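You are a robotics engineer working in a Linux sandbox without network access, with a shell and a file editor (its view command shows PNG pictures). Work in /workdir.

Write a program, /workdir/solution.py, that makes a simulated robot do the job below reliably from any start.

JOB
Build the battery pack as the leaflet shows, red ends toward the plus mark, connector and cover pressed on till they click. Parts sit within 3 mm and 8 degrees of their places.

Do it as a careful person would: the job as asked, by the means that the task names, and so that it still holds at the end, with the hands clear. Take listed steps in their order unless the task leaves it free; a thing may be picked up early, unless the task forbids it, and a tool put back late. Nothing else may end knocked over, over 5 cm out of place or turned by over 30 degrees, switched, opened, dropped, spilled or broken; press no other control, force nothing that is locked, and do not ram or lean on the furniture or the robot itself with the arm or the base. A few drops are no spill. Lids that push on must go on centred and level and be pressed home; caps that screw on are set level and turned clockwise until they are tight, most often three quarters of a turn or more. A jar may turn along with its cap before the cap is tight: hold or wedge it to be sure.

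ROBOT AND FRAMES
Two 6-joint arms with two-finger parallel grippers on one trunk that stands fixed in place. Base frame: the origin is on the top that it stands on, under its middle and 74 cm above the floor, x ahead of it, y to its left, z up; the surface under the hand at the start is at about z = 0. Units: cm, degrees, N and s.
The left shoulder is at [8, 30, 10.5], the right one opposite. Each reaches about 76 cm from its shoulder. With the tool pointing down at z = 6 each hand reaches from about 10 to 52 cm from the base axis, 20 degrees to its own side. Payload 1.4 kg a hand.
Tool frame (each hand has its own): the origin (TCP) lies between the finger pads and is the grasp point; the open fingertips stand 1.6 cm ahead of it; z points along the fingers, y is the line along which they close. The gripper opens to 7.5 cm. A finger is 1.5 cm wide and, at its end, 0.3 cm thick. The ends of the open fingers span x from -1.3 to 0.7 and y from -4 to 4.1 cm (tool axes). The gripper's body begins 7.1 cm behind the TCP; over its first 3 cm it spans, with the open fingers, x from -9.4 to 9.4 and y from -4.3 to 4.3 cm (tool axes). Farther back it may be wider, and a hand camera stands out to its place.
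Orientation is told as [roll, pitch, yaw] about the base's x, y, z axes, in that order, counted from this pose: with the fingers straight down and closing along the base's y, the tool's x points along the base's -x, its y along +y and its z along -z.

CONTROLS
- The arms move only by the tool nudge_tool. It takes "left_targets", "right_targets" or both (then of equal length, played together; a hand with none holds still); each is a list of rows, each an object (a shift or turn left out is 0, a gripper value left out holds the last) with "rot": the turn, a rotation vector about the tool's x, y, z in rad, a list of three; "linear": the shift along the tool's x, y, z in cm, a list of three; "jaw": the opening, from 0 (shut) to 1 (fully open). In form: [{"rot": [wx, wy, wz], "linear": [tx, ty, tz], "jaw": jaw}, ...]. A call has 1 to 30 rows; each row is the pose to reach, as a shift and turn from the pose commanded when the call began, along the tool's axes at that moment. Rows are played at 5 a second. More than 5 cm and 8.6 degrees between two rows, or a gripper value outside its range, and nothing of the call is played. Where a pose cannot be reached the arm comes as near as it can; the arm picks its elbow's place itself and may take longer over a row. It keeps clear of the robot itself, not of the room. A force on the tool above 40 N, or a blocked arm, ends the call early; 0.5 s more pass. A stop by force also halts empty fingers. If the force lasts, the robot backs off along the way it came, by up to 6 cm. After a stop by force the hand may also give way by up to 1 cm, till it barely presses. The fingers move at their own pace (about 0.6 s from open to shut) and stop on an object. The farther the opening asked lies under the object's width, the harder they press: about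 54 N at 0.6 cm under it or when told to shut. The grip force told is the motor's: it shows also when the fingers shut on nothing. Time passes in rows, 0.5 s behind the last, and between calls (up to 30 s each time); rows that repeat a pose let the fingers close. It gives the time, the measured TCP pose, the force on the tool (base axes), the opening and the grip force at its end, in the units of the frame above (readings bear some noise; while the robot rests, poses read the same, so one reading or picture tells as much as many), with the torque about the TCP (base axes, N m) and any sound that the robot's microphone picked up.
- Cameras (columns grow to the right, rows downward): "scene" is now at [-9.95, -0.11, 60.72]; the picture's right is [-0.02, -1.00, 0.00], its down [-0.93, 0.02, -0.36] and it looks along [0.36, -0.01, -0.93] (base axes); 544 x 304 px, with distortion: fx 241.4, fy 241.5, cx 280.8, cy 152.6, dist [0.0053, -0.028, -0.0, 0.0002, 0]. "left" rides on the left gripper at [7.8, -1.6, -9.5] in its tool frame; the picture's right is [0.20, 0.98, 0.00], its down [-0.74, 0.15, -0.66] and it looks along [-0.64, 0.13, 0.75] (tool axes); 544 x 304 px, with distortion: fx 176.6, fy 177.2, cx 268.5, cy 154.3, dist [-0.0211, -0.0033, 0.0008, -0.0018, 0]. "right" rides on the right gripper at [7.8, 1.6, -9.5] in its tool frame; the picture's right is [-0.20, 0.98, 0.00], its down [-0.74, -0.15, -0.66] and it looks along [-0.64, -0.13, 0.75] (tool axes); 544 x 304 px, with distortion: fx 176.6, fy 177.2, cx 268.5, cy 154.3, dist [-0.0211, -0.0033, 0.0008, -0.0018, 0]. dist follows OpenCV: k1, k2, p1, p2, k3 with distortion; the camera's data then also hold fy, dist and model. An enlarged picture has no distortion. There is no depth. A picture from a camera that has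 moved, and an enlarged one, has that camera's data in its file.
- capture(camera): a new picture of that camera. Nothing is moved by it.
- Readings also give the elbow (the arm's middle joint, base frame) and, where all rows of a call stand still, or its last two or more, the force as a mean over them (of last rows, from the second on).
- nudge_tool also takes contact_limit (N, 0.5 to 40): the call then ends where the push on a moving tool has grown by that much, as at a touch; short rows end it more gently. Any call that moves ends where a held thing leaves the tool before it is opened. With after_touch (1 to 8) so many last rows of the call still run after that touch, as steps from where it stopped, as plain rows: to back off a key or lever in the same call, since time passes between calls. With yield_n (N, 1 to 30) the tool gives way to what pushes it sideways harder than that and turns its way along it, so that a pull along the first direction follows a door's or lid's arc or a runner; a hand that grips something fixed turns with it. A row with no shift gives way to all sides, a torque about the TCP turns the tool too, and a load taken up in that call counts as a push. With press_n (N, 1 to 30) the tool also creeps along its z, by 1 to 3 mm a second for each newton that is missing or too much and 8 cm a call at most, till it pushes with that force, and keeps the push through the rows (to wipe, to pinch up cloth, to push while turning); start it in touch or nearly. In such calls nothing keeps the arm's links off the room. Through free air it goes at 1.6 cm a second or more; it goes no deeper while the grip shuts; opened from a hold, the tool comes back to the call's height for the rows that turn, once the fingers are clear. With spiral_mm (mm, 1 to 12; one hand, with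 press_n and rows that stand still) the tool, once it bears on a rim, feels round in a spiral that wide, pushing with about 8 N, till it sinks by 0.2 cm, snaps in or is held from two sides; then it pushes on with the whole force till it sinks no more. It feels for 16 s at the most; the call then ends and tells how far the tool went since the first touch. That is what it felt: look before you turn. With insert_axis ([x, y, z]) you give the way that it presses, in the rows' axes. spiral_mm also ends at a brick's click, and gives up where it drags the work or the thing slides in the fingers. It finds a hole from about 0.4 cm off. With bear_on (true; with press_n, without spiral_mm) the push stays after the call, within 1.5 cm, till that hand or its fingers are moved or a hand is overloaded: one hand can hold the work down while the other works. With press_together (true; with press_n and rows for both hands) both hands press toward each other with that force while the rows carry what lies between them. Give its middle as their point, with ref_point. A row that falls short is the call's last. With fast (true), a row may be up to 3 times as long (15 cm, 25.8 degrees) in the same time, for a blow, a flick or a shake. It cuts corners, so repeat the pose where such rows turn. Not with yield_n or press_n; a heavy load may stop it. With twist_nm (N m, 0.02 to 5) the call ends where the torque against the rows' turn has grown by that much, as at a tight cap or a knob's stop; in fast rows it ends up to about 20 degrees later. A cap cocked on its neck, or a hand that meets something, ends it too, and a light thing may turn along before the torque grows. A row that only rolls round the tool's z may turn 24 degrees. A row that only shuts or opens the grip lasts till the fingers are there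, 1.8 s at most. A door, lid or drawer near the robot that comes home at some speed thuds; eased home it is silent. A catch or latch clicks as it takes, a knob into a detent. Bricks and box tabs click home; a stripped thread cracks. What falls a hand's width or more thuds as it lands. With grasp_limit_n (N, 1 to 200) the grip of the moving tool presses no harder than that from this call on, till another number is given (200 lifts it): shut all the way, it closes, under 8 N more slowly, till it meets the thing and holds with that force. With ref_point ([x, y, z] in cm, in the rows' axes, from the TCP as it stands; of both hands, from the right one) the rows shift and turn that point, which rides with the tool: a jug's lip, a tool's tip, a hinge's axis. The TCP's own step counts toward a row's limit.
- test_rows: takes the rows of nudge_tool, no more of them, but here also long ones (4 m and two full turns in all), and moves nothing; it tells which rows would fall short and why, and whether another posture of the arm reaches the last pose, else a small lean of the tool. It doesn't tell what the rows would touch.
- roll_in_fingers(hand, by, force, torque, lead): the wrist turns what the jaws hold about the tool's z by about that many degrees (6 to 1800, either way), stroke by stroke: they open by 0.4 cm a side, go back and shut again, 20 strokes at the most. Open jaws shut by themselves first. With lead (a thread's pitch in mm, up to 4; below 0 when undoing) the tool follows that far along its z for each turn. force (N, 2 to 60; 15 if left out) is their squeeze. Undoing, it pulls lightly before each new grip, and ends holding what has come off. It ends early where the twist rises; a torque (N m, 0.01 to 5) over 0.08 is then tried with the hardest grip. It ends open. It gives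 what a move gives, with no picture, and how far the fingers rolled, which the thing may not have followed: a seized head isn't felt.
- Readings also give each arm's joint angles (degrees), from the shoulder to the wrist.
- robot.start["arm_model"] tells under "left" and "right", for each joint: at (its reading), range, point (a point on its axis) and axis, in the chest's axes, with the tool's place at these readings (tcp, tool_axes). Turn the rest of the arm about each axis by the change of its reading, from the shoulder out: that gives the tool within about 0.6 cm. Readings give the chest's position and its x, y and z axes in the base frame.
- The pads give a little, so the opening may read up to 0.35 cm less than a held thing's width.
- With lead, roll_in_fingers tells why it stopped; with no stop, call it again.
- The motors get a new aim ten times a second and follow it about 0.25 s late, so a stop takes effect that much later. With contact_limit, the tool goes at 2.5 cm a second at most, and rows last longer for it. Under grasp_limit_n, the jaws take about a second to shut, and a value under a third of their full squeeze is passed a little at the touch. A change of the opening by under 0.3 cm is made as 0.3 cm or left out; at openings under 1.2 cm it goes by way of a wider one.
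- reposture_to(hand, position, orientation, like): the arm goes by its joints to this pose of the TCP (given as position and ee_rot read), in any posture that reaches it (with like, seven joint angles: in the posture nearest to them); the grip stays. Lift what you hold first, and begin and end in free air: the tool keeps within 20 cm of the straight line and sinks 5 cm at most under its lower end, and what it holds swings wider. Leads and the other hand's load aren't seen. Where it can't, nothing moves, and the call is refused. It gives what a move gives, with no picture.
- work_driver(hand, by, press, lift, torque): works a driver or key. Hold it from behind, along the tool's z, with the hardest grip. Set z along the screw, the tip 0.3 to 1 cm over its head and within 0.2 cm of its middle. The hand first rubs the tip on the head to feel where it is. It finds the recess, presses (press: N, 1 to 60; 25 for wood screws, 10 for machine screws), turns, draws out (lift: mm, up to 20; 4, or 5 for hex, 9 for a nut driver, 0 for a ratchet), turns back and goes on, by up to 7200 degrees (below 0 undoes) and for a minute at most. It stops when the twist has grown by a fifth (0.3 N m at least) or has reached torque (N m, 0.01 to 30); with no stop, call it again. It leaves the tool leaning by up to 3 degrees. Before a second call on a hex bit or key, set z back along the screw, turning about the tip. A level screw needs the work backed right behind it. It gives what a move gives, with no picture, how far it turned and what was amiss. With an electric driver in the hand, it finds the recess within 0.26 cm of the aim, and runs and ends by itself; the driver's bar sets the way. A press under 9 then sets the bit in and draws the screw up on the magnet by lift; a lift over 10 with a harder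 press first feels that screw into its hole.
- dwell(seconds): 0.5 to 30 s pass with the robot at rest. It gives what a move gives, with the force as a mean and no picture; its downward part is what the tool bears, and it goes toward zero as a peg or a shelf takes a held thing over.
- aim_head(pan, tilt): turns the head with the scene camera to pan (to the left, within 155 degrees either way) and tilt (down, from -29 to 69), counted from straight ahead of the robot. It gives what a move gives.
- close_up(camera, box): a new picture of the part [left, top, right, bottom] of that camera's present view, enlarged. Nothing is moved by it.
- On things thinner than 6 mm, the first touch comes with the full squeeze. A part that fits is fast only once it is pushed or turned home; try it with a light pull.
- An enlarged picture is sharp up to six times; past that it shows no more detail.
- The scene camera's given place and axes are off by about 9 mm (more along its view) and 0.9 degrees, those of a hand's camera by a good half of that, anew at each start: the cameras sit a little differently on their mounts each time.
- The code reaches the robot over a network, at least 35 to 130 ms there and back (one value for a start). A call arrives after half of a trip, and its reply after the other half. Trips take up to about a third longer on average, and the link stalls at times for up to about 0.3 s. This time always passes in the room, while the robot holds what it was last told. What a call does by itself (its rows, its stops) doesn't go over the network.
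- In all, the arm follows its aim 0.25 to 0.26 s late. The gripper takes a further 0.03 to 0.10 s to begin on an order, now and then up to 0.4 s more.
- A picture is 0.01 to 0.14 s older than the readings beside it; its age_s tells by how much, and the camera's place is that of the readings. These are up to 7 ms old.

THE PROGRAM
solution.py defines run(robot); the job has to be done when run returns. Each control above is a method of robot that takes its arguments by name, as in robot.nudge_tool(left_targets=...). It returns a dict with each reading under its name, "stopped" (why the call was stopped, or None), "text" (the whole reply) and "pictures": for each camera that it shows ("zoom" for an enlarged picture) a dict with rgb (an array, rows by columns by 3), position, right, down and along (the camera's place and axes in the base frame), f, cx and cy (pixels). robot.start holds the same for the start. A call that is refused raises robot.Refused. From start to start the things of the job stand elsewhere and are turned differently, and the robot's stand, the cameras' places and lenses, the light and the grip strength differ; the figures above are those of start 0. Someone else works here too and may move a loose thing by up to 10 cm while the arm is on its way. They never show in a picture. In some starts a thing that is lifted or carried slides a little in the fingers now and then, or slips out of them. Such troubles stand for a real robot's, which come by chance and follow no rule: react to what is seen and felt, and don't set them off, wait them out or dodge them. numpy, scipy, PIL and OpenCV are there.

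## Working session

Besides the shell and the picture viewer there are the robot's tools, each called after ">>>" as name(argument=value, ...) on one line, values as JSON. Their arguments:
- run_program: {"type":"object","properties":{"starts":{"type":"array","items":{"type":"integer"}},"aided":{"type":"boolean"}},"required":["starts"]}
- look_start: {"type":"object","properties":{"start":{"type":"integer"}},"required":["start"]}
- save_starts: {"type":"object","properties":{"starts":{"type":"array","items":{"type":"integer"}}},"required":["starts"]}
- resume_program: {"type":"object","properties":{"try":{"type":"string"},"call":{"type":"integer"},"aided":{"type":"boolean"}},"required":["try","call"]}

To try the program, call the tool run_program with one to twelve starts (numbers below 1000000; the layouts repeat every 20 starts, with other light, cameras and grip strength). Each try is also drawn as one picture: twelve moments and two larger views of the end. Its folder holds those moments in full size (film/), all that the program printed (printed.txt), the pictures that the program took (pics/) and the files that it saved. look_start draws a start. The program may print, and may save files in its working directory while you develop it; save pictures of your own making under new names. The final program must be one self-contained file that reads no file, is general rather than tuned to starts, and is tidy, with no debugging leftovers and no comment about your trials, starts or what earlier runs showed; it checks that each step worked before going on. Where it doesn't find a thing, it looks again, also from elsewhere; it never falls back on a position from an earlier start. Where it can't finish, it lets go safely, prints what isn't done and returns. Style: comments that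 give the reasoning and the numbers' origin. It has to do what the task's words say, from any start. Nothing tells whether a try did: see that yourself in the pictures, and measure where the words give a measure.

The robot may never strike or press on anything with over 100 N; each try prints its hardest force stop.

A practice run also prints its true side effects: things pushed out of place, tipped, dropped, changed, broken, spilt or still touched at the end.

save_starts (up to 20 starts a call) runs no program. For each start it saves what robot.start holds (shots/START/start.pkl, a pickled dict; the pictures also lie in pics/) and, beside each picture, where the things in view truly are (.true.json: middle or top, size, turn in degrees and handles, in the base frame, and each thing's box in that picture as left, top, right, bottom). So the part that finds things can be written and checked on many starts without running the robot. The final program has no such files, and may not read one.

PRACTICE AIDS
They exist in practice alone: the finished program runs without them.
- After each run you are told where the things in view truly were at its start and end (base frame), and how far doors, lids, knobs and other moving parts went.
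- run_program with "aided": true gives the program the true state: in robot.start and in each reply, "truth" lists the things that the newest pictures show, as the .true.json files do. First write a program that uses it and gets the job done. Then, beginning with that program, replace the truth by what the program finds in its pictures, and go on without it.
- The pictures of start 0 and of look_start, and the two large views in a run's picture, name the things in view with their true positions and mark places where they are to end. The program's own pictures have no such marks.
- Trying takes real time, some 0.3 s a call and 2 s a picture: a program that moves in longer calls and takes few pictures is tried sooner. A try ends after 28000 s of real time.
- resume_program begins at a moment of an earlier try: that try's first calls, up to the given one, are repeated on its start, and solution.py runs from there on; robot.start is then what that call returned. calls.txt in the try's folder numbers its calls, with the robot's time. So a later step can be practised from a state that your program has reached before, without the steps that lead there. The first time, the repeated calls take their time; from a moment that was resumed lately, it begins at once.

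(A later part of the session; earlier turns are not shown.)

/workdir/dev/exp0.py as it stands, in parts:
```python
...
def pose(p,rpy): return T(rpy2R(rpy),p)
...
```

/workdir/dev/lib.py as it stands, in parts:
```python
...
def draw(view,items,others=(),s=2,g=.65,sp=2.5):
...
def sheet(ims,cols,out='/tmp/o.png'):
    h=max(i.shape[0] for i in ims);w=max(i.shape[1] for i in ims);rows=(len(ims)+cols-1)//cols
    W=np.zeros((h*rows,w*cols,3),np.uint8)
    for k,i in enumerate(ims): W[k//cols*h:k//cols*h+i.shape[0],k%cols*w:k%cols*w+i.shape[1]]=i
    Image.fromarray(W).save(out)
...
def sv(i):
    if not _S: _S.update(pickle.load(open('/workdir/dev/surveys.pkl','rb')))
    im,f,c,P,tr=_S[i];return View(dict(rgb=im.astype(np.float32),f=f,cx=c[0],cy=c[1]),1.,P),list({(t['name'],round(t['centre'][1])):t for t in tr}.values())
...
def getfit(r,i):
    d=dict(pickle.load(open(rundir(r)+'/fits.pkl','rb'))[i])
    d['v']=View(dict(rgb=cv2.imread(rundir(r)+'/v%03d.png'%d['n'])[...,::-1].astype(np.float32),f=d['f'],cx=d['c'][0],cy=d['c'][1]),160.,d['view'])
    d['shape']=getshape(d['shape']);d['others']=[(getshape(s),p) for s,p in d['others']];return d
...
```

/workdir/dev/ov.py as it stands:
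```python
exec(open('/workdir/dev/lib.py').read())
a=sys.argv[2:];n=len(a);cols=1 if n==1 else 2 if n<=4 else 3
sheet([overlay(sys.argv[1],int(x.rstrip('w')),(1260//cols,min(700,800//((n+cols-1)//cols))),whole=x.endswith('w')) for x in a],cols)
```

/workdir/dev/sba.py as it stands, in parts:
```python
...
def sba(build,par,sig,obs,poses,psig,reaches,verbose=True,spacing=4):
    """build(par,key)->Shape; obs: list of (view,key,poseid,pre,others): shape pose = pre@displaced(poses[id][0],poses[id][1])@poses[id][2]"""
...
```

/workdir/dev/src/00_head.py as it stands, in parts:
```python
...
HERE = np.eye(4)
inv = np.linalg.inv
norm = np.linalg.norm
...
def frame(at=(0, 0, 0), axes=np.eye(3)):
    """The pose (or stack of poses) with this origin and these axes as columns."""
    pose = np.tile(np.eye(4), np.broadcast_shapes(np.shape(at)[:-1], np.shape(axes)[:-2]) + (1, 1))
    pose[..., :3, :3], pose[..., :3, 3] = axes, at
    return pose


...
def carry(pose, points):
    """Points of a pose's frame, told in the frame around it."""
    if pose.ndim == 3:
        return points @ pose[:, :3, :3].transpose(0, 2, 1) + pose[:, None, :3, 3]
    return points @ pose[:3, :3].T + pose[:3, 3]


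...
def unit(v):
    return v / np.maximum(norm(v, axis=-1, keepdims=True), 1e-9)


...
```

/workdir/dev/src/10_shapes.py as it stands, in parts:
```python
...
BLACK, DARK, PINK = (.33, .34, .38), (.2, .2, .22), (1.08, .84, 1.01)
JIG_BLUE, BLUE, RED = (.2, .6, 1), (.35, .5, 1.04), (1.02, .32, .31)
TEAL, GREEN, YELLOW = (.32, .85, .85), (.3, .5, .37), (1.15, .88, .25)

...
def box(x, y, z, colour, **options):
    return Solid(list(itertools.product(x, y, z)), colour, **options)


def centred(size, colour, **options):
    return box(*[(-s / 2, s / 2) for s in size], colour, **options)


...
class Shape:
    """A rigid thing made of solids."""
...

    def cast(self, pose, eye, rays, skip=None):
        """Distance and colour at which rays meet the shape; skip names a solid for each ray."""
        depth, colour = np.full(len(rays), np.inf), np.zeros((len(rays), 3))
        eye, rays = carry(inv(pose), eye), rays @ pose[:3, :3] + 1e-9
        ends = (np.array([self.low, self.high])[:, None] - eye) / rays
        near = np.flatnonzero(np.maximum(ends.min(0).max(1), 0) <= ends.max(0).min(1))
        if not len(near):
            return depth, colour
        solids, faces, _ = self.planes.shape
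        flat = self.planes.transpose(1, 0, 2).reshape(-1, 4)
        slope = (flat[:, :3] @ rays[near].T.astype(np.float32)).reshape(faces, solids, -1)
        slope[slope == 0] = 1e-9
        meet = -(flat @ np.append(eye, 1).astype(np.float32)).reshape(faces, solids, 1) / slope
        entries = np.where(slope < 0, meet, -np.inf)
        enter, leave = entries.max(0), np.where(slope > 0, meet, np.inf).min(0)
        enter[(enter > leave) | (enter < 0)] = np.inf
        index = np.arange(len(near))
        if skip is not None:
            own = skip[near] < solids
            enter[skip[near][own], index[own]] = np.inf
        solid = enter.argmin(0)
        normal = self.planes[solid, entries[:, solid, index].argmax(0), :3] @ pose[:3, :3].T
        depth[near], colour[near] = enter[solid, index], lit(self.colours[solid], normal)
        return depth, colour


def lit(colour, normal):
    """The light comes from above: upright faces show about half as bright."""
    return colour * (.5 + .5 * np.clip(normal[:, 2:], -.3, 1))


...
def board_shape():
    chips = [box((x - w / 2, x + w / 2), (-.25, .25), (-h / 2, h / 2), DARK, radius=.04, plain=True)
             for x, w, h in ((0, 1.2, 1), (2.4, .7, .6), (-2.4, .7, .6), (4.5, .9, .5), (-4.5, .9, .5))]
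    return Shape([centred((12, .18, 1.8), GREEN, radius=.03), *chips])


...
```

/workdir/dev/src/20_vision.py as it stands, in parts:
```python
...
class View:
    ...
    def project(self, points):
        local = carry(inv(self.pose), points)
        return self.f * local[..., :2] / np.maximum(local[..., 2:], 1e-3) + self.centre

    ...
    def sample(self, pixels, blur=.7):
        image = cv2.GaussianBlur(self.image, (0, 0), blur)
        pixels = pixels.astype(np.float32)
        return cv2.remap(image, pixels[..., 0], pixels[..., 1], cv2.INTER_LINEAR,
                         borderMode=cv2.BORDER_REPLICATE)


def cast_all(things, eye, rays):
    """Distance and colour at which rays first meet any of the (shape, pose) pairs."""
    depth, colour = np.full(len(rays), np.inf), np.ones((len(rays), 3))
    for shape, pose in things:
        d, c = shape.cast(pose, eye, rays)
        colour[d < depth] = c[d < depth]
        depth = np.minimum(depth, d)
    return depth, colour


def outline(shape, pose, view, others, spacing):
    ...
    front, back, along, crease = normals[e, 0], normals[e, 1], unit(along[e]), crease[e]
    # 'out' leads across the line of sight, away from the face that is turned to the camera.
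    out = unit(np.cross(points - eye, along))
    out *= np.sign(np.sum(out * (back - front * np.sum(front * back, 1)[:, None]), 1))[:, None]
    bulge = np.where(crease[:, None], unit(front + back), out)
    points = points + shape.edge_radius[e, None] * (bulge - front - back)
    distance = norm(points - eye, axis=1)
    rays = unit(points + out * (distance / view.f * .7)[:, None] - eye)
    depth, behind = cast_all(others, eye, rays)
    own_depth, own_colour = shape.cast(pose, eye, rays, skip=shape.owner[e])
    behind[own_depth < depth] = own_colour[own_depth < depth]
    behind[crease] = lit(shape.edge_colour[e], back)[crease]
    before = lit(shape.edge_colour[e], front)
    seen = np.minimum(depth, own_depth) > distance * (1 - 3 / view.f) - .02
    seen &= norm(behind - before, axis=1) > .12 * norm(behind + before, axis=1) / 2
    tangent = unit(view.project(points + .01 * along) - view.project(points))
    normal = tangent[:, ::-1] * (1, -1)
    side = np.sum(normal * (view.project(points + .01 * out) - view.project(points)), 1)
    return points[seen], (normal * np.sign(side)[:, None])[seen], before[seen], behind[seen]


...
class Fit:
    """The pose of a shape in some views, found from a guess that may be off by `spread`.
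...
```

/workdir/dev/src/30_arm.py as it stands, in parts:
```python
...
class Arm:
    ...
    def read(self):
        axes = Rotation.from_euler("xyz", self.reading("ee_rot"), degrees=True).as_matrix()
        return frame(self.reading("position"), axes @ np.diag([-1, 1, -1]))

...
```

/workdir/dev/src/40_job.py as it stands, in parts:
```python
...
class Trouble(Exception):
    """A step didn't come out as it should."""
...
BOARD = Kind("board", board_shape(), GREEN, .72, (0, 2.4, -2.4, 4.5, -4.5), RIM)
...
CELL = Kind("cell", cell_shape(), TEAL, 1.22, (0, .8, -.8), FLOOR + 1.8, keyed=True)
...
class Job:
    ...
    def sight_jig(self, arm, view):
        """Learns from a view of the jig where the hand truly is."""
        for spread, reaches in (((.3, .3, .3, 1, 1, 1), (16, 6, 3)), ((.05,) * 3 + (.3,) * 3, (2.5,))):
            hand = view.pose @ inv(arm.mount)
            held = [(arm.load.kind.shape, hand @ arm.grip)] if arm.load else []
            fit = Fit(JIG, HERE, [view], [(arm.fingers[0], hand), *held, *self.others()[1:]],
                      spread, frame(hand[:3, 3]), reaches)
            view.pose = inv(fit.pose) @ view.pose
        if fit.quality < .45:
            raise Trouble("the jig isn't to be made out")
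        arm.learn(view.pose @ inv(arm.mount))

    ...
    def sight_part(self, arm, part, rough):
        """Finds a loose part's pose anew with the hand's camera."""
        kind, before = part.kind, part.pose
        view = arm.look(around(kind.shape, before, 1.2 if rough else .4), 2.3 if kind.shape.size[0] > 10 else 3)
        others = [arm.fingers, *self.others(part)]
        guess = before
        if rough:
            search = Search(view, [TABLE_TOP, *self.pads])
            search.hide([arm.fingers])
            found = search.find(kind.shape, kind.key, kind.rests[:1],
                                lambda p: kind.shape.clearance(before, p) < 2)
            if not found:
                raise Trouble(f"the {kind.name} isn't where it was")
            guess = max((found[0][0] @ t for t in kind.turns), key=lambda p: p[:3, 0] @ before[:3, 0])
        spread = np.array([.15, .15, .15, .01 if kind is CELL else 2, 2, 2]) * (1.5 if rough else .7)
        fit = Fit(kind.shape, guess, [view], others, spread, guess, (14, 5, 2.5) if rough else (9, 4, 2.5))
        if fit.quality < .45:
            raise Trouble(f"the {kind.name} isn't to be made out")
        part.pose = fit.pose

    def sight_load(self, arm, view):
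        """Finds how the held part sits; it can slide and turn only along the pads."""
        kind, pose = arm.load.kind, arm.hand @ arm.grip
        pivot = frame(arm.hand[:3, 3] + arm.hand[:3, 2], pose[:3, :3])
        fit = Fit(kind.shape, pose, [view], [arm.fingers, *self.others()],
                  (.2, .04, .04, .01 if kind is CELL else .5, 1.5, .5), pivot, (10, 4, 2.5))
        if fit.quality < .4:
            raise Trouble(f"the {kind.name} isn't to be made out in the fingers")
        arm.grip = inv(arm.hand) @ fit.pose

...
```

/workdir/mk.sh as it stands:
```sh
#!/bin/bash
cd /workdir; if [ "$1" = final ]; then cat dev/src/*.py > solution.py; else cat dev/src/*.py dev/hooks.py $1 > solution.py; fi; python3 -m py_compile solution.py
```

View /tmp/o.png

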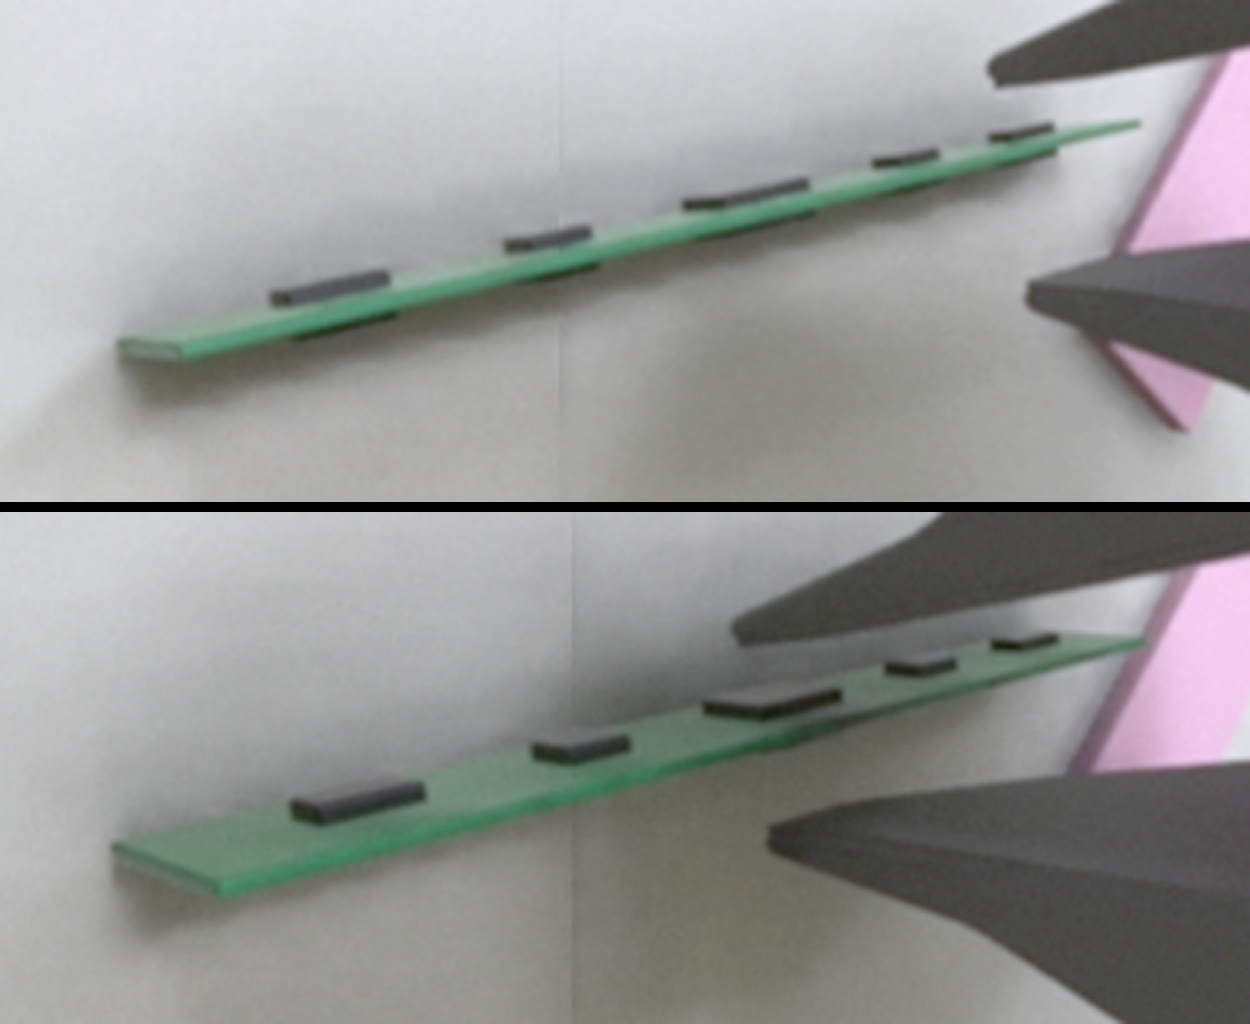

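```bash
cd /workdir; ls shots | head -30; ls shots/11 shots/11/pics 2>/dev/null; python3 - <<'E'
exec(open('/workdir/dev/lib.py').read())
v,tr=sv(11)
for t in tr: print({k:t[k] for k in t if k not in('box',)})
E
cat runs/013_start11/calls.txt | cut -c1-150 | tail -22; sed -n 1,60p dev/parts3.py
```

```text
0
1
10
11
12
13
14
15
16
17
18
19
2
3
4
5
6
7
8
9
shots/11:
pics
start.pkl

shots/11/pics:
000_left.json
000_left.png
000_left.true.json
000_right.json
000_right.png
000_right.true.json
000_scene.json
000_scene.png
000_scene.true.json
{'name': 'battery cell', 'centre': [20.9, 22.5, 1.5], 'size': [1.8, 1.8, 6.5], 'yaw': 90.0, 'tilt': 90, 'foot_top_z': [0.5, 2.4]}
{'name': 'battery cell', 'centre': [20.9, 17.9, 1.5], 'size': [1.8, 1.8, 6.5], 'yaw': 90.0, 'tilt': 90, 'foot_top_z': [0.5, 2.4]}
{'name': 'battery cell', 'centre': [20.9, 13.3, 1.5], 'size': [1.8, 1.8, 6.5], 'yaw': 90.0, 'tilt': 90, 'foot_top_z': [0.5, 2.4]}
{'name': 'battery cell', 'centre': [20.9, 8.7, 1.5], 'size': [1.8, 1.8, 6.5], 'yaw': 90.0, 'tilt': 90, 'foot_top_z': [0.5, 2.4]}
{'name': 'battery cell', 'centre': [20.9, 4.1, 1.5], 'size': [1.8, 1.8, 6.5], 'yaw': 90.0, 'tilt': 90, 'foot_top_z': [0.5, 2.4]}
{'name': 'battery cell', 'centre': [20.9, -0.5, 1.5], 'size': [1.8, 1.8, 6.5], 'yaw': 90.0, 'tilt': 90, 'foot_top_z': [0.5, 2.4]}
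{'name': 'blue contact plate', 'centre': [20.9, -16.9, 1.4], 'size': [0.4, 4.5, 1.8], 'yaw': -90.0, 'tilt': 0, 'foot_top_z': [0.5, 2.4]}
{'name': 'white contact plate', 'centre': [20.9, -6.5, 1.4], 'size': [0.4, 4.5, 1.8], 'yaw': -90.0, 'tilt': 0, 'foot_top_z': [0.5, 2.4]}
{'name': 'white contact plate', 'centre': [20.9, -22.1, 1.4], 'size': [0.4, 4.5, 1.8], 'yaw': -90.0, 'tilt': 0, 'foot_top_z': [0.5, 2.4]}
{'name': 'red contact plate', 'centre': [20.9, -11.7, 1.4], 'size': [0.4, 4.5, 1.8], 'yaw': -90.0, 'tilt': 0, 'foot_top_z': [0.5, 2.4]}
{'name': 'protection board', 'centre': [36.1, -25.2, 0.9], 'size': [12.0, 0.5, 1.8], 'yaw': -128.0, 'tilt': 0, 'foot_top_z': [0.0, 1.9]}
{'name': 'battery connector', 'centre': [27.6, -33.5, 0.8], 'size': [1.2, 3.6, 1.6], 'yaw': -140.0, 'tilt': 0, 'foot_top_z': [0.0, 1.6]}
{'name': 'battery cover', 'centre': [42.9, 9.9, 0.6], 'size': [22.4, 5.9, 1.2], 'yaw': -93.0, 'tilt': 0, 'foot_top_z': [0.0, 1.3]}
{'name': 'lid hinge', 'centre': [33.9, 36.0, 1.4], 'size': [3.2, 1.4, 1.2], 'yaw': 0.0, 'tilt': 0, 'foot_top_z': [0.8, 2.1]}
{'name': 'lid hinge', 'centre': [33.9, 41.0, 1.4], 'size': [3.2, 1.4, 1.2], 'yaw': 0.0, 'tilt': 0, 'foot_top_z': [0.8, 2.1]}
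{'name': 'coin cell', 'centre': [26.4, 33.0, 1.0], 'size': [2.0, 2.0, 0.3], 'yaw': -90.0, 'tilt': 0, 'foot_top_z': [0.8, 1.1]}
{'name': 'memory stick', 'centre': [19.6, 50.0, 1.0], 'size': [6.8, 3.0, 0.4], 'yaw': -90.0, 'tilt': 0, 'foot_top_z': [0.8, 1.2]}
{'name': 'processor', 'centre': [26.4, 51.8, 1.0], 'size': [3.5, 3.5, 0.4], 'yaw': 0.0, 'tilt': 0, 'foot_top_z': [0.8, 1.2]}
{'name': 'radio card', 'centre': [26.4, 45.0, 1.0], 'size': [3.0, 2.7, 0.4], 'yaw': -90.0, 'tilt': 0, 'foot_top_z': [0.8, 1.2]}
21 26.1 s close_up
22 27.2 s close_up
23 27.3 s close_up
24 27.4 s close_up
25 32.6 s nudge_tool
26 32.7 s close_up
27 32.9 s close_up
28 33.0 s close_up
29 38.1 s nudge_tool
30 38.2 s close_up
31 38.4 s close_up
32 38.5 s close_up
33 42.2 s nudge_tool
34 42.3 s close_up
35 42.4 s close_up
36 42.5 s close_up
37 45.2 s nudge_tool
38 47.3 s nudge_tool
39 48.5 s nudge_tool
40 48.6 s close_up
41 48.7 s close_up
42 48.9 s close_up
from sba import *
import tools
L=load('006');L9=load('009');W=np.array([185,171,138.]);I=np.eye(4);tab=[(TABLE_TOP,I)]
def views(LL,t): return [View(p,W,camera_pose(p)) for p in bytag(LL,t)]
def stitched(LL,t,k=1):
    P=bytag(LL,t);q=tools.stitch(P,f=np.median([p['f'] for p in P])*k);return View(q,W,camera_pose(q))
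S=[box((21.5,30.3),(-35,15.5),(0,.5),PINK,plain=True)]
for y,c in((-16.5,WHITE),(-21.7,RED),(-26.9,BLUE),(-32.1,WHITE)): S.append(box((23.65,28.15),(y-.2,y+.2),(.5,2.3),c))
for y in(-10.5,-5.9,-1.3): S.append(prism(0,(22.65,29.15),(y,1.45),.9,TEAL))
row=Shape(S[1:]);mat=[(Shape(S[:1]),I)]
ims=[];out={}
for LL,t in((L,'P1'),(L,'P2'),(L9,'Y0')):
    v=stitched(LL,t,.4);best=None
    for e in([0,0,0],[-2,2.5,2],[2,-2,-2],[3,0,0],[-3,0,0],[0,3,0],[0,-3,0]):
        piv=frame(v.pose[:3,3]);f=Fit(row,displaced([0,0,0]+e,piv),[v],tab+mat,[.6,.6,.4,1.5,1.5,1.5],piv,reaches=(20,12,5,3))
        if best is None or f.quality>best.quality: best=f
    print(t,best.quality,between(I,best.pose));out[t]=best.pose
    v=stitched(LL,t);v.pose=inv(best.pose)@v.pose
    ims.append(draw(v,[(row,I)],tab+mat,s=1)[:800])
    if t=='Y0': ims+=[face(v,I,(25.9,-21.5,1.4),X,Z,(-3,3),(-1.3,1.3),200,.2),face(v,I,(25.9,-10.5,1.45),X,unit(np.cross(X,v.pose[:3,3]-[25.9,-10.5,1.45])),(-3.6,3.6),(-1.3,1.3),200,.2)]
pickle.dump(out,open('parts3.pkl','wb'))
sheet(ims,2)
```

```bash
cd /workdir/dev; cat > /tmp/a.py <<'E'
import sys;sys.path.insert(0,'/workdir/dev')
from sba import *
def build(p,key):
    chips=[box((s*x-w/2,s*x+w/2),(-t/2,t/2),(z-h/2,z+h/2),DARK,radius=.02,plain=True) for s,x,w,h,t,z in
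      [(1,0,p['w0'],p['h0'],p['t0'],0)]+[(s,p['x1'],p['w1'],p['h1'],p['t1'],0) for s in(-1,1)]+[(s,p['x2'],p['w2'],p['h2'],p['t2'],0) for s in(-1,1)]]
    return Shape([centred((12,p['t'],p['h']),GREEN,radius=.03),*chips])
par=dict(t=.18,h=1.8,w0=1.2,h0=1,t0=.45,x1=2.4,w1=.7,h1=.6,t1=.45,x2=4.5,w2=.9,h2=.5,t2=.45)
sig={k:.15 for k in par};sig['h']=.03
obs=[];poses={};psig={}
for i in (10,11):
    d=getfit('013',i);p=d['pose'];
    x=unit(p[:3,0]*(1,1,0));P=frame(p[:3,3],np.c_[x,np.cross(Z,x),Z])
    f=Fit(build(par,0),P,[d['v']],d['others'],(.2,.2,.2,.3,.5,2),P,(14,5,2.5));print(f.quality,f.step)
    poses[i]=(f.pose,f.pose);psig[i]=(.3,.3,.3,1,1,1);obs.append((d['v'],0,i,HERE,d['others']))
par,P,st=sba(build,par,sig,obs,poses,psig,(5,4,3,2,2),spacing=2.5)
ims=[]
for o,p in zip(obs,P):
    print(p[:3,3],p[:3,2])
    v=o[0];u=v.project(carry(p,build(par,0).box));lo=np.clip(u.min(0)-15,0,v.size-40).astype(int);hi=np.clip(u.max(0)+15,lo+40,v.size).astype(int)
    s=3;im=draw(v,[(build(par,0),p)],o[4],s=s,sp=1.5)[lo[1]*s:hi[1]*s,lo[0]*s:hi[0]*s];ims.append(np.rot90(im))
sheet(ims,1)
E
python3 /tmp/a.py
```

```text
0.5235849056603774 [-0.011 -0.059  0.002  2.146 -0.7   -0.043]
0.4351464435146444 [-0.45   0.133 -0.596  2.481  1.296  0.473]
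5 589 med 0.659
4 532 med 0.534
3 476 med 0.368
2 434 med 0.279
2 430 med 0.276
t=0.206(0.010) h=1.795(0.028) w0=1.199(0.145) h0=1.006(0.132) t0=0.425(0.034) x1=2.408(0.024) w1=0.675(0.071) h1=0.563(0.110) t1=0.436(0.027) x2=4.502(0.022) w2=0.875(0.052) h2=0.470(0.094) t2=0.452(0.023)
10 [ 0.003  0.001 -0.03   0.62   0.028  0.064]
11 [-0.054  0.017 -0.069  0.504 -0.053  0.126]
[(370.0, 0.62, 0.15), (406.0, 0.49, 0.45)]
[  2.766 -25.309   0.504] [-0.031  0.039  0.999]
[  3.176 -25.004  -0.128] [-0.054  0.015  0.998]
```

View /tmp/o.png

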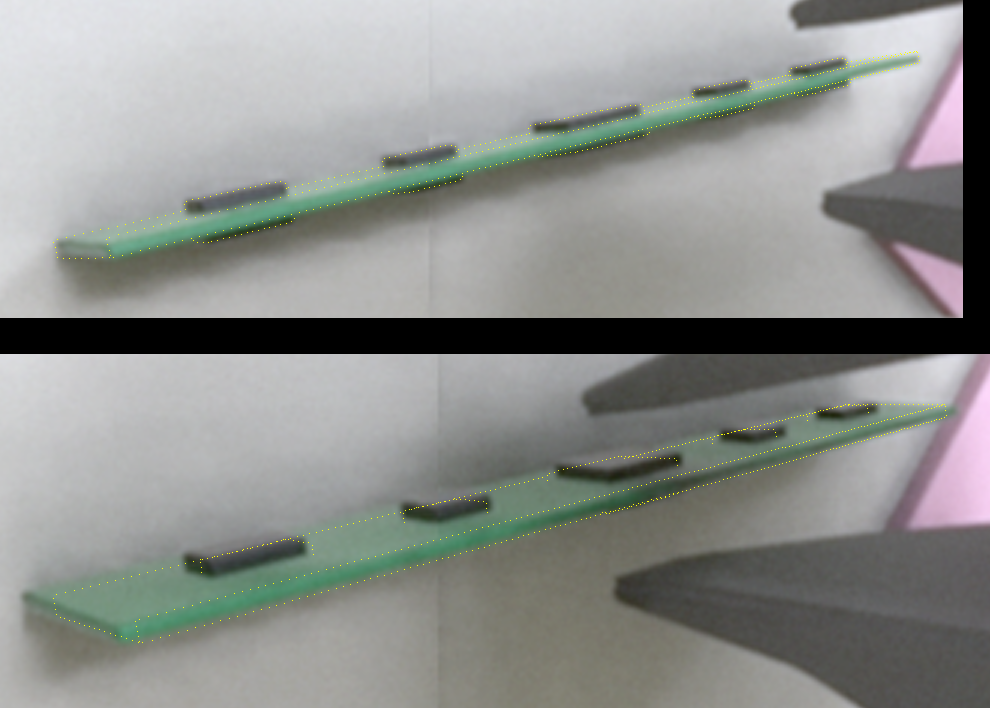

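```bash
cd /workdir/dev; cat > /tmp/a.py <<'E'
exec(open('/workdir/dev/lib.py').read())
for i,P0 in ((10,(2.766,-25.309,.504)),(11,(2.766,-25.309,.504))):
    d=getfit('013',i);p=d['pose'];v=d['v']
    x=unit(p[:3,0]*(1,1,0));P=frame(P0,np.c_[x,np.cross(Z,x),Z])
    f=Fit(BOARD.shape,P,[v],d['others'],(.1,.1,.1,.3,.5,1),P,(9,4,2.5));print(f.quality,f.step,f.pose[:3,3]);P=f.pose
    e=carry(inv(P),v.eye);s=np.sign(e[1]);print('eye',e)
    for x in (5.5,3.4,1.3,-1.3):
        pts=np.array([(x,0,.9),(x,s*.1,.3),(x,s*.1,-.4),(x,s*.5,-.9),(x,s*1.5,-.9)])
        print(x,'cos %.2f'%(abs(e[1])/norm(e-pts[1])),v.sample(v.project(carry(P,pts))[None],.5)[0].round(2).tolist())
E
python3 /tmp/a.py | sed 's/0000[0-9]*//g; s/9999[0-9]*//g'
```

```text
0.5302325581395348 [-0.055  0.016 -0.109  2.455  0.019  0.027] [  2.812 -25.276   0.395]
eye [ 9.246 -0.829 14.324]
5.5 cos 0.06 [[0.37, 0.67, 0.50], [0.62, 0.74, 0.67], [0.64, 0.75, 0.68], [0.81, 0.82, 0.83], [1.0, 1.00, 1.02]]
3.4 cos 0.05 [[0.37, 0.64, 0.5], [0.64, 0.75, 0.68], [0.68, 0.77, 0.72], [0.75, 0.75, 0.77], [0.94, 0.95, 0.97]]
1.3 cos 0.05 [[0.34, 0.64, 0.49], [0.63, 0.76, 0.6], [0.66, 0.75, 0.70], [0.75, 0.76, 0.8], [0.95, 0.97, 0.99]]
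-1.3 cos 0.05 [[0.36, 0.62, 0.49], [0.63, 0.77, 0.70], [0.63, 0.73, 0.68], [0.74, 0.75, 0.76], [0.95, 0.98, 1.00]]
0.33480176211453744 [-0.069  0.063 -0.302  1.226 -0.929  0.563] [  2.858 -25.294   0.202]
eye [ 9.456 -2.548  9.761]
5.5 cos 0.24 [[0.4, 0.41, 0.36], [0.4, 0.57, 0.46], [0.40, 0.56, 0.44], [0.67, 0.68, 0.68], [0.88, 0.88, 0.88]]
3.4 cos 0.22 [[0.31, 0.4, 0.3], [0.43, 0.57, 0.47], [0.44, 0.57, 0.47], [0.62, 0.62, 0.63], [0.81, 0.81, 0.81]]
1.3 cos 0.20 [[0.2, 0.28, 0.2], [0.34, 0.46, 0.37], [0.34, 0.46, 0.37], [0.38, 0.4, 0.37], [0.6, 0.6, 0.70]]
-1.3 cos 0.18 [[0.21, 0.28, 0.21], [0.37, 0.43, 0.37], [0.25, 0.25, 0.23], [0.34, 0.36, 0.34], [0.68, 0.68, 0.6]]
```

```bash
cd /workdir/dev; python3 - <<'E'
import re
p='src/10_shapes.py';s=open(p).read()
s=s.replace('''    def cast(self, pose, eye, rays, skip=None):
        """Distance and colour at which rays meet the shape; skip names a solid for each ray."""
        depth, colour = np.full(len(rays), np.inf), np.zeros((len(rays), 3))
''','''    def cast(self, pose, eye, rays, skip=None):
        """Distance, colour and normal where rays meet the shape; skip names a solid for each ray."""
        depth, (colour, normal) = np.full(len(rays), np.inf), np.zeros((2, len(rays), 3))
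''')
s=s.replace('''        if not len(near):
            return depth, colour
''','''        if not len(near):
            return depth, colour, normal
''')
s=s.replace('''        normal = self.planes[solid, entries[:, solid, index].argmax(0), :3] @ pose[:3, :3].T
        depth[near], colour[near] = enter[solid, index], lit(self.colours[solid], normal)
        return depth, colour


def lit(colour, normal):
    """The light comes from above: upright faces show about half as bright."""
    return colour * (.5 + .5 * np.clip(normal[:, 2:], -.3, 1))
''','''        normal[near] = self.planes[solid, entries[:, solid, index].argmax(0), :3] @ pose[:3, :3].T
        depth[near], colour[near] = enter[solid, index], self.colours[solid]
        return depth, colour, normal


def lit(colour, normal, rays=None, ground=None):
    """The light comes from above: upright faces show about half as bright. Seen at a
    grazing angle a face mirrors the shaded ground behind it (Schlick's rule)."""
    colour = colour * (.5 + .5 * np.clip(normal[:, 2:], -.3, 1))
    if ground is None:
        return colour
    mirrored = (1 - np.abs(np.sum(normal * rays, 1, keepdims=True))) ** 5
    return colour + mirrored * (.8 * ground - colour)
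''')
s=s.replace("GREEN, YELLOW = (.32, .85, .85), (.3, .5, .37)","GREEN, YELLOW = (.32, .85, .85), (.33, .58, .44)")
s=s.replace('''    chips = [box((x - w / 2, x + w / 2), (-.25, .25), (-h / 2, h / 2), DARK, radius=.04, plain=True)
             for x, w, h in ((0, 1.2, 1), (2.4, .7, .6), (-2.4, .7, .6), (4.5, .9, .5), (-4.5, .9, .5))]
    return Shape([centred((12, .18, 1.8), GREEN, radius=.03), *chips])''','''    chips = [box((x - w / 2, x + w / 2), (-.225, .225), (-h / 2, h / 2), DARK, radius=.02)
             for x, w, h in ((0, 1.2, 1), (2.4, .7, .6), (-2.4, .7, .6), (4.5, .9, .5), (-4.5, .9, .5))]
    return Shape([centred((12, .2, 1.8), GREEN, radius=.03), *chips])''')
open(p,'w').write(s)
p='src/20_vision.py';s=open(p).read()
s=s.replace('''        d, c = shape.cast(pose, eye, rays)
        colour[d < depth] = c[d < depth]
''','''        d, c, normal = shape.cast(pose, eye, rays)
        colour[d < depth] = lit(c, normal)[d < depth]
''')
s=s.replace('''    depth, behind = cast_all(others, eye, rays)
    own_depth, own_colour = shape.cast(pose, eye, rays, skip=shape.owner[e])
    behind[own_depth < depth] = own_colour[own_depth < depth]
    behind[crease] = lit(shape.edge_colour[e], back)[crease]
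    before = lit(shape.edge_colour[e], front)
''','''    depth, behind = cast_all(others, eye, rays)
    own_depth, *own = shape.cast(pose, eye, rays, skip=shape.owner[e])
    behind = np.where((own_depth < depth)[:, None], lit(*own, rays, behind), behind)
    before = lit(shape.edge_colour[e], front, rays, behind)
    behind[crease] = lit(shape.edge_colour[e], back, rays, behind)[crease]
''')
open(p,'w').write(s)
E
cat > /tmp/a.py <<'E'
exec(open('/workdir/dev/lib.py').read())
ims=[]
for i,P0 in ((10,(2.766,-25.309,.504)),(11,(2.766,-25.309,.504))):
  for rs in (.5,3):
    d=getfit('013',i);p=d['pose'];v=d['v']
    x=unit(p[:3,0]*(1,1,0));P=frame(P0,np.c_[x,np.cross(Z,x),Z])
    f=Fit(BOARD.shape,P,[v],d['others'],(.2,.2,.2,rs,.5,1),P,(14,5,2.5));print(f.quality,f.step,f.pose[:3,3]);p=f.pose
    u=v.project(carry(p,BOARD.shape.box));lo=np.clip(u.min(0)-15,0,v.size-40).astype(int);hi=np.clip(u.max(0)+15,lo+40,v.size).astype(int)
    s=3;im=draw(v,[(BOARD.shape,p)],d['others'],s=s,sp=1.5)[lo[1]*s:hi[1]*s,lo[0]*s:hi[0]*s];ims.append(np.rot90(im))
sheet(ims,1)
E
python3 /tmp/a.py
```

```text
0.7368421052631579 [-0.027  0.002 -0.041  1.903 -0.4    0.064] [  2.784 -25.289   0.463]
0.6975806451612904 [-0.019  0.004 -0.023  2.588 -0.494  0.008] [  2.781 -25.297   0.481]
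0.5362318840579711 [-0.053 -0.032 -0.059  4.024 -0.136 -0.024] [  2.774 -25.248   0.445]
0.5236363636363637 [-0.019 -0.061 -0.017  3.078 -0.463 -0.243] [  2.73  -25.256   0.487]
```

View /tmp/o.png

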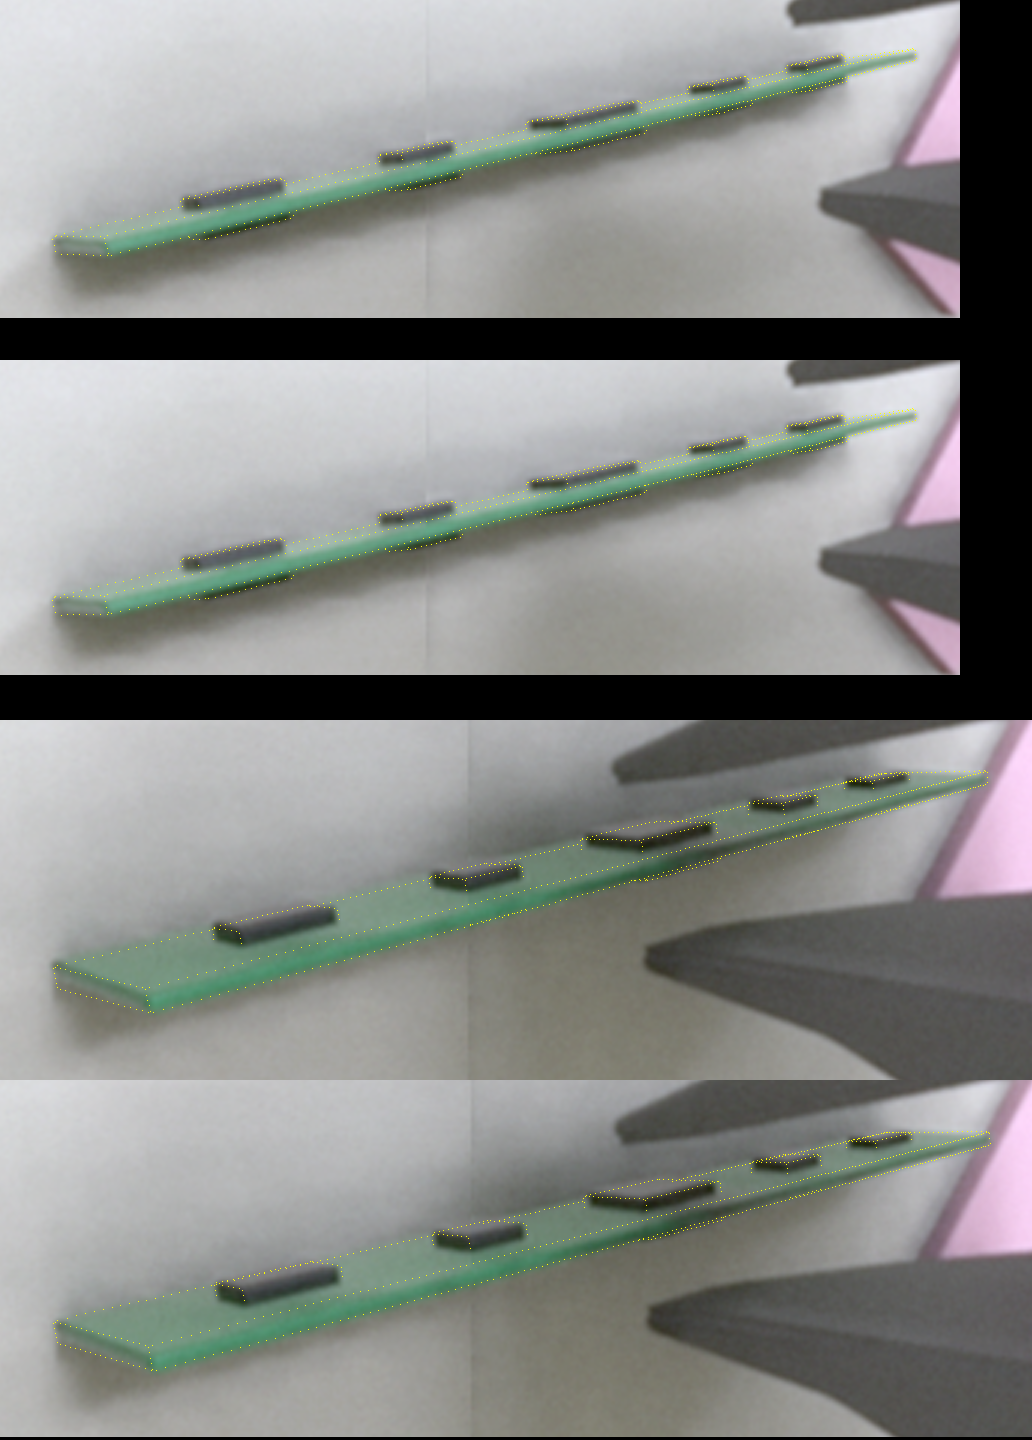

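```bash
cd /workdir/dev; python3 - <<'E'
p='src/40_job.py';s=open(p).read()
s=s.replace("spread = np.array([.15, .15, .15, .01 if kind is CELL else 2, 2, 2]) * (1.5 if rough else .7)","spread = np.array([.15, .15, .15, .03, .2, 2]) * (1.5 if rough else .7)")
s=s.replace("""        if fit.quality < .45:
            raise Trouble(f"the {kind.name} isn't to be made out")""","""        if fit.quality < .25:
            raise Trouble(f"the {kind.name} isn't to be made out")""")
s=s.replace("(.2, .04, .04, .01 if kind is CELL else .5, 1.5, .5), pivot","(.2, .04, .06, .03, 1.5, .5), pivot")
s=s.replace("if fit.quality < .4:","if fit.quality < .2:")
open(p,'w').write(s)
E
cd ..; ./mk.sh
```

```text
(no output)
```

>>> run_program(starts=[11], aided=true)

```text
start 11: the program ran to its end; ended at 109 s after 104 calls; force stops 0; side effects: none; picture: runs/014_start11/film.png
truly, at the start (base frame, cm): battery cell middle [20.9, 22.5, 1.5], turned 90.0 degrees; battery cell middle [20.9, 17.9, 1.5], turned 90.0 degrees; battery cell middle [20.9, 13.3, 1.5], turned 90.0 degrees; battery cell middle [20.9, 8.7, 1.5], turned 90.0 degrees; battery cell middle [20.9, 4.1, 1.5], turned 90.0 degrees; battery cell middle [20.9, -0.5, 1.5], turned 90.0 degrees; blue contact plate middle [20.9, -16.9, 1.4], turned -90.0 degrees; white contact plate middle [20.9, -6.5, 1.4], turned -90.0 degrees; white contact plate middle [20.9, -22.1, 1.4], turned -90.0 degrees; red contact plate middle [20.9, -11.7, 1.4], turned -90.0 degrees; protection board middle [36.1, -25.2, 0.9], turned -128.0 degrees; battery connector middle [27.6, -33.5, 0.8], turned -140.0 degrees; battery cover middle [42.9, 9.9, 0.6], turned -93.0 degrees; lid hinge middle [33.9, 36.0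, 1.4], turned 0.0 degrees; lid hinge middle [33.9, 41.0, 1.4], turned 0.0 degrees; coin cell middle [26.4, 33.0, 1.0], turned -90.0 degrees
truly, at the end (base frame, cm): battery cell middle [20.9, 22.5, 1.5], turned 90.0 degrees; battery cell middle [20.9, 17.9, 1.5], turned 90.0 degrees; battery cell middle [20.9, 13.3, 1.5], turned 90.0 degrees; battery cell middle [20.9, 8.7, 1.5], turned 90.0 degrees; battery cell middle [20.9, 4.1, 1.5], turned 90.0 degrees; battery cell middle [20.9, -0.5, 1.5], turned 90.0 degrees; blue contact plate middle [20.9, -16.9, 1.4], turned -90.0 degrees; white contact plate middle [20.9, -6.5, 1.4], turned -90.0 degrees; white contact plate middle [20.9, -22.1, 1.4], turned -90.0 degrees; red contact plate middle [20.9, -11.7, 1.4], turned -90.0 degrees; protection board middle [35.7, -0.4, 2.6], turned -91.0 degrees; battery connector middle [27.6, -33.5, 0.8], turned -140.0 degrees; battery cover middle [42.9, 9.9, 0.6], turned -93.0 degrees; coin cell middle [26.4, 33.0, 1.0], turned -90.0 degrees; leaflet middle [59.1, 0.0, 13.3], turned -92.0 degrees; lid hinge middle [33.9, 36.0, 1.4], turned 0.0 degrees
Traceback (most recent call last):
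  File "solution.py", line 1397, in run
    try: _run(robot)
         ~~~~^^^^^^^
  File "solution.py", line 1351, in run
    Job(robot).build()
    ~~~~~~~~~~~~~~~~^^
  File "solution.py", line 1343, in build
    self.meet_jig(arm)
    ~~~~~~~~~~~~~^^^^^
  File "solution.py", line 1386, in g
    r=f(self,*a,**k)
  File "solution.py", line 1153, in meet_jig
    self.calibrate(arm)
    ~~~~~~~~~~~~~~^^^^^
  File "solution.py", line 1124, in calibrate
    raise Trouble("the fingers aren't to be made out")
<run_path>.Trouble: the fingers aren't to be made out
```

```bash
cd /workdir; sed -n '17,200p' runs/014_start11/notes.txt | grep -v '^  ' | cut -c1-220
```

```text
[32] plan right board [  2.68 -25.24   0.9 ] grasp [0.52 0.   1.8 ] [-0.14  0.   -0.99] seat [2.4  0.   1.88]
[32] pick right board t=40
[36]    fit10 sight_part board q0.69 n245 [-0.33  0.01 -0.44  0.05 -0.18  0.46] +- [0.02 0.   0.03]
[37]    settle True [-0.06 -0.04 -0.12  0.29  0.18 -0.13] lag [-0.05 -0.03 -0.1   0.25  0.15 -0.12]
[41]    fit11 sight_part board q0.63 n282 [-0.02 -0.05  0.02  0.01 -0.06 -0.11] +- [0.01 0.   0.02]
[42]    gap 0 -> 0.41 60.1
[43] place right board t=55
[49]    fit12 sight_jig jig q0.77 n1491 [-0.18  0.15  0.04  0.09 -0.24  0.17] +- [0.01 0.01 0.01]
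[49]    fit13 sight_jig jig q0.77 n1516 [-0.    0.   -0.    0.   -0.01  0.  ] +- [0.01 0.01 0.01]
[49]    fit14 sight_load board q0.46 n162 [-0.07 -0.01  0.1   0.02  0.33  0.03] +- [0.01 0.   0.02]
[52]    settle True [ 0.13  0.05  0.19  0.03 -0.1   0.02] lag [ 0.07 -0.06 -0.12 -0.09  0.25 -0.1 ]
[57]    fit15 sight_jig jig q0.74 n1614 [ 0.1  -0.08  0.02  0.12 -0.03 -0.25] +- [0.01 0.01 0.01]
[57]    fit16 sight_jig jig q0.74 n1653 [-0.    0.    0.    0.   -0.01  0.  ] +- [0.01 0.01 0.01]
[57]    fit17 sight_load board q0.53 n158 [ 0.05  0.01  0.11 -0.02  0.04 -0.49] +- [0.01 0.   0.02]
[60]    settle True [-0.08 -0.1  -0.15 -0.18  0.05 -0.21] lag [ 0.04 -0.09 -0.29  0.02  0.21 -0.22]
[65]    fit18 sight_jig jig q0.75 n1577 [-0.09  0.08 -0.01 -0.02 -0.02  0.17] +- [0.01 0.01 0.01]
[65]    fit19 sight_jig jig q0.75 n1611 [ 0.  0. -0. -0.  0.  0.] +- [0.01 0.01 0.01]
[65]    fit20 sight_load board q0.43 n150 [-0.18  0.02 -0.23 -0.    2.16  0.97] +- [0.02 0.   0.03]
[67]    settle True [ 0.01  0.01  0.06  0.09  0.13 -0.14] lag [ 0.11 -0.   -0.27  0.01  0.43 -0.14]
[72]    fit21 sight_jig jig q0.78 n1523 [ 0.05 -0.02  0.04 -0.   -0.03 -0.07] +- [0.01 0.01 0.01]
[72]    fit22 sight_jig jig q0.77 n1554 [-0.   -0.    0.   -0.   -0.01  0.  ] +- [0.01 0.01 0.01]
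[72]    fit23 sight_load board q0.48 n147 [-0.09  0.03 -0.15  0.01  1.64  0.19] +- [0.02 0.01 0.03]
[75]    settle True [-0.06  0.11 -0.2  -0.17 -0.    0.02] lag [ 0.01 -0.03 -0.3   0.01  0.34  0.01]
[80]    fit24 sight_jig jig q0.78 n1485 [ 0.07 -0.08 -0.02  0.05  0.01 -0.03] +- [0.01 0.01 0.01]
[80]    fit25 sight_jig jig q0.79 n1521 [ 0.   -0.   -0.    0.    0.01 -0.  ] +- [0.01 0.01 0.01]
[80]    fit26 sight_load board q0.53 n147 [-0.05  0.01 -0.1   0.01  1.05  0.24] +- [0.02 0.01 0.03]
[83]    settle True [-0.01  0.07 -0.05  0.22  0.01 -0.02] lag [-0.01  0.01 -0.26 -0.02  0.2   0.03]
[88]    fit27 sight_jig jig q0.79 n1477 [ 0.02 -0.03  0.06 -0.04 -0.06 -0.1 ] +- [0.01 0.01 0.01]
[88]    fit28 sight_jig jig q0.79 n1511 [ 0. -0. -0.  0.  0. -0.] +- [0.01 0.01 0.01]
[88]    fit29 sight_load board q0.49 n146 [-0.01  0.   -0.02  0.01  0.38  0.03] +- [0.02 0.01 0.03]
[89]    ! nudge_tool stopped in row 4 (right hand): the force on the tool changed by as much as was asked; the commanded pose now lies on the row's line, as far along as the tool got
[89] left 0.12 stopped in row 4 (right hand): the force on the tool changed by as much as was asked; the commanded pose now lies on the row's line, as far along as the tool got
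[90]    gap 1.05 -> 1.07 0.0
[96]    fit30 sight_jig jig q0.81 n1518 [-0.05 -0.02 -0.09 -0.16  0.11  0.03] +- [0.01 0.01 0.01]
[96]    fit31 sight_jig jig q0.80 n1593 [-0.  0.  0.  0. -0.  0.] +- [0.01 0.01 0.01]
[96]    fit32 place board q0.75 n190 [ 0.26 -0.09  0.23 -5.34 -2.73 -0.34] +- [0.03 0.   0.04]
[96] seated board [-0.09 -0.26  0.23 -2.73  5.34 -0.34]
[96] plan left blue plate [-12.3  -16.84   1.4 ] grasp [0.07 0.   1.88] [ 0.14  0.   -0.99] seat [-0.36 10.65  1.88]
[96] meet_jig left t=107
[96] park t=107
[99]    gap 7.0 -> 6.99 0.0
[101]    fit33 calibrate fingers q0.85 n183 [-0.44  1.12  0.48 -0.38  0.08 -0.14] +- [0.01 0.   0.01]
[102]    gap 1.5 -> 1.52 0.1
[104]    fit34 calibrate fingers q0.48 n191 [ 0.01  0.03  0.11 -0.21 -0.55  0.01] +- [0.   0.01 0.01]
[104] Traceback (most recent call last):
<run_path>.Trouble: the fingers aren't to be made out

[104] end t=116
```

```bash
cd /workdir; python3 dev/ov.py 014 11 14 17 20 29 32; cp /tmp/o.png /tmp/o1.png;  python3 dev/ov.py 014 28w 31w 33w 34w
```

```text
(no output)
```

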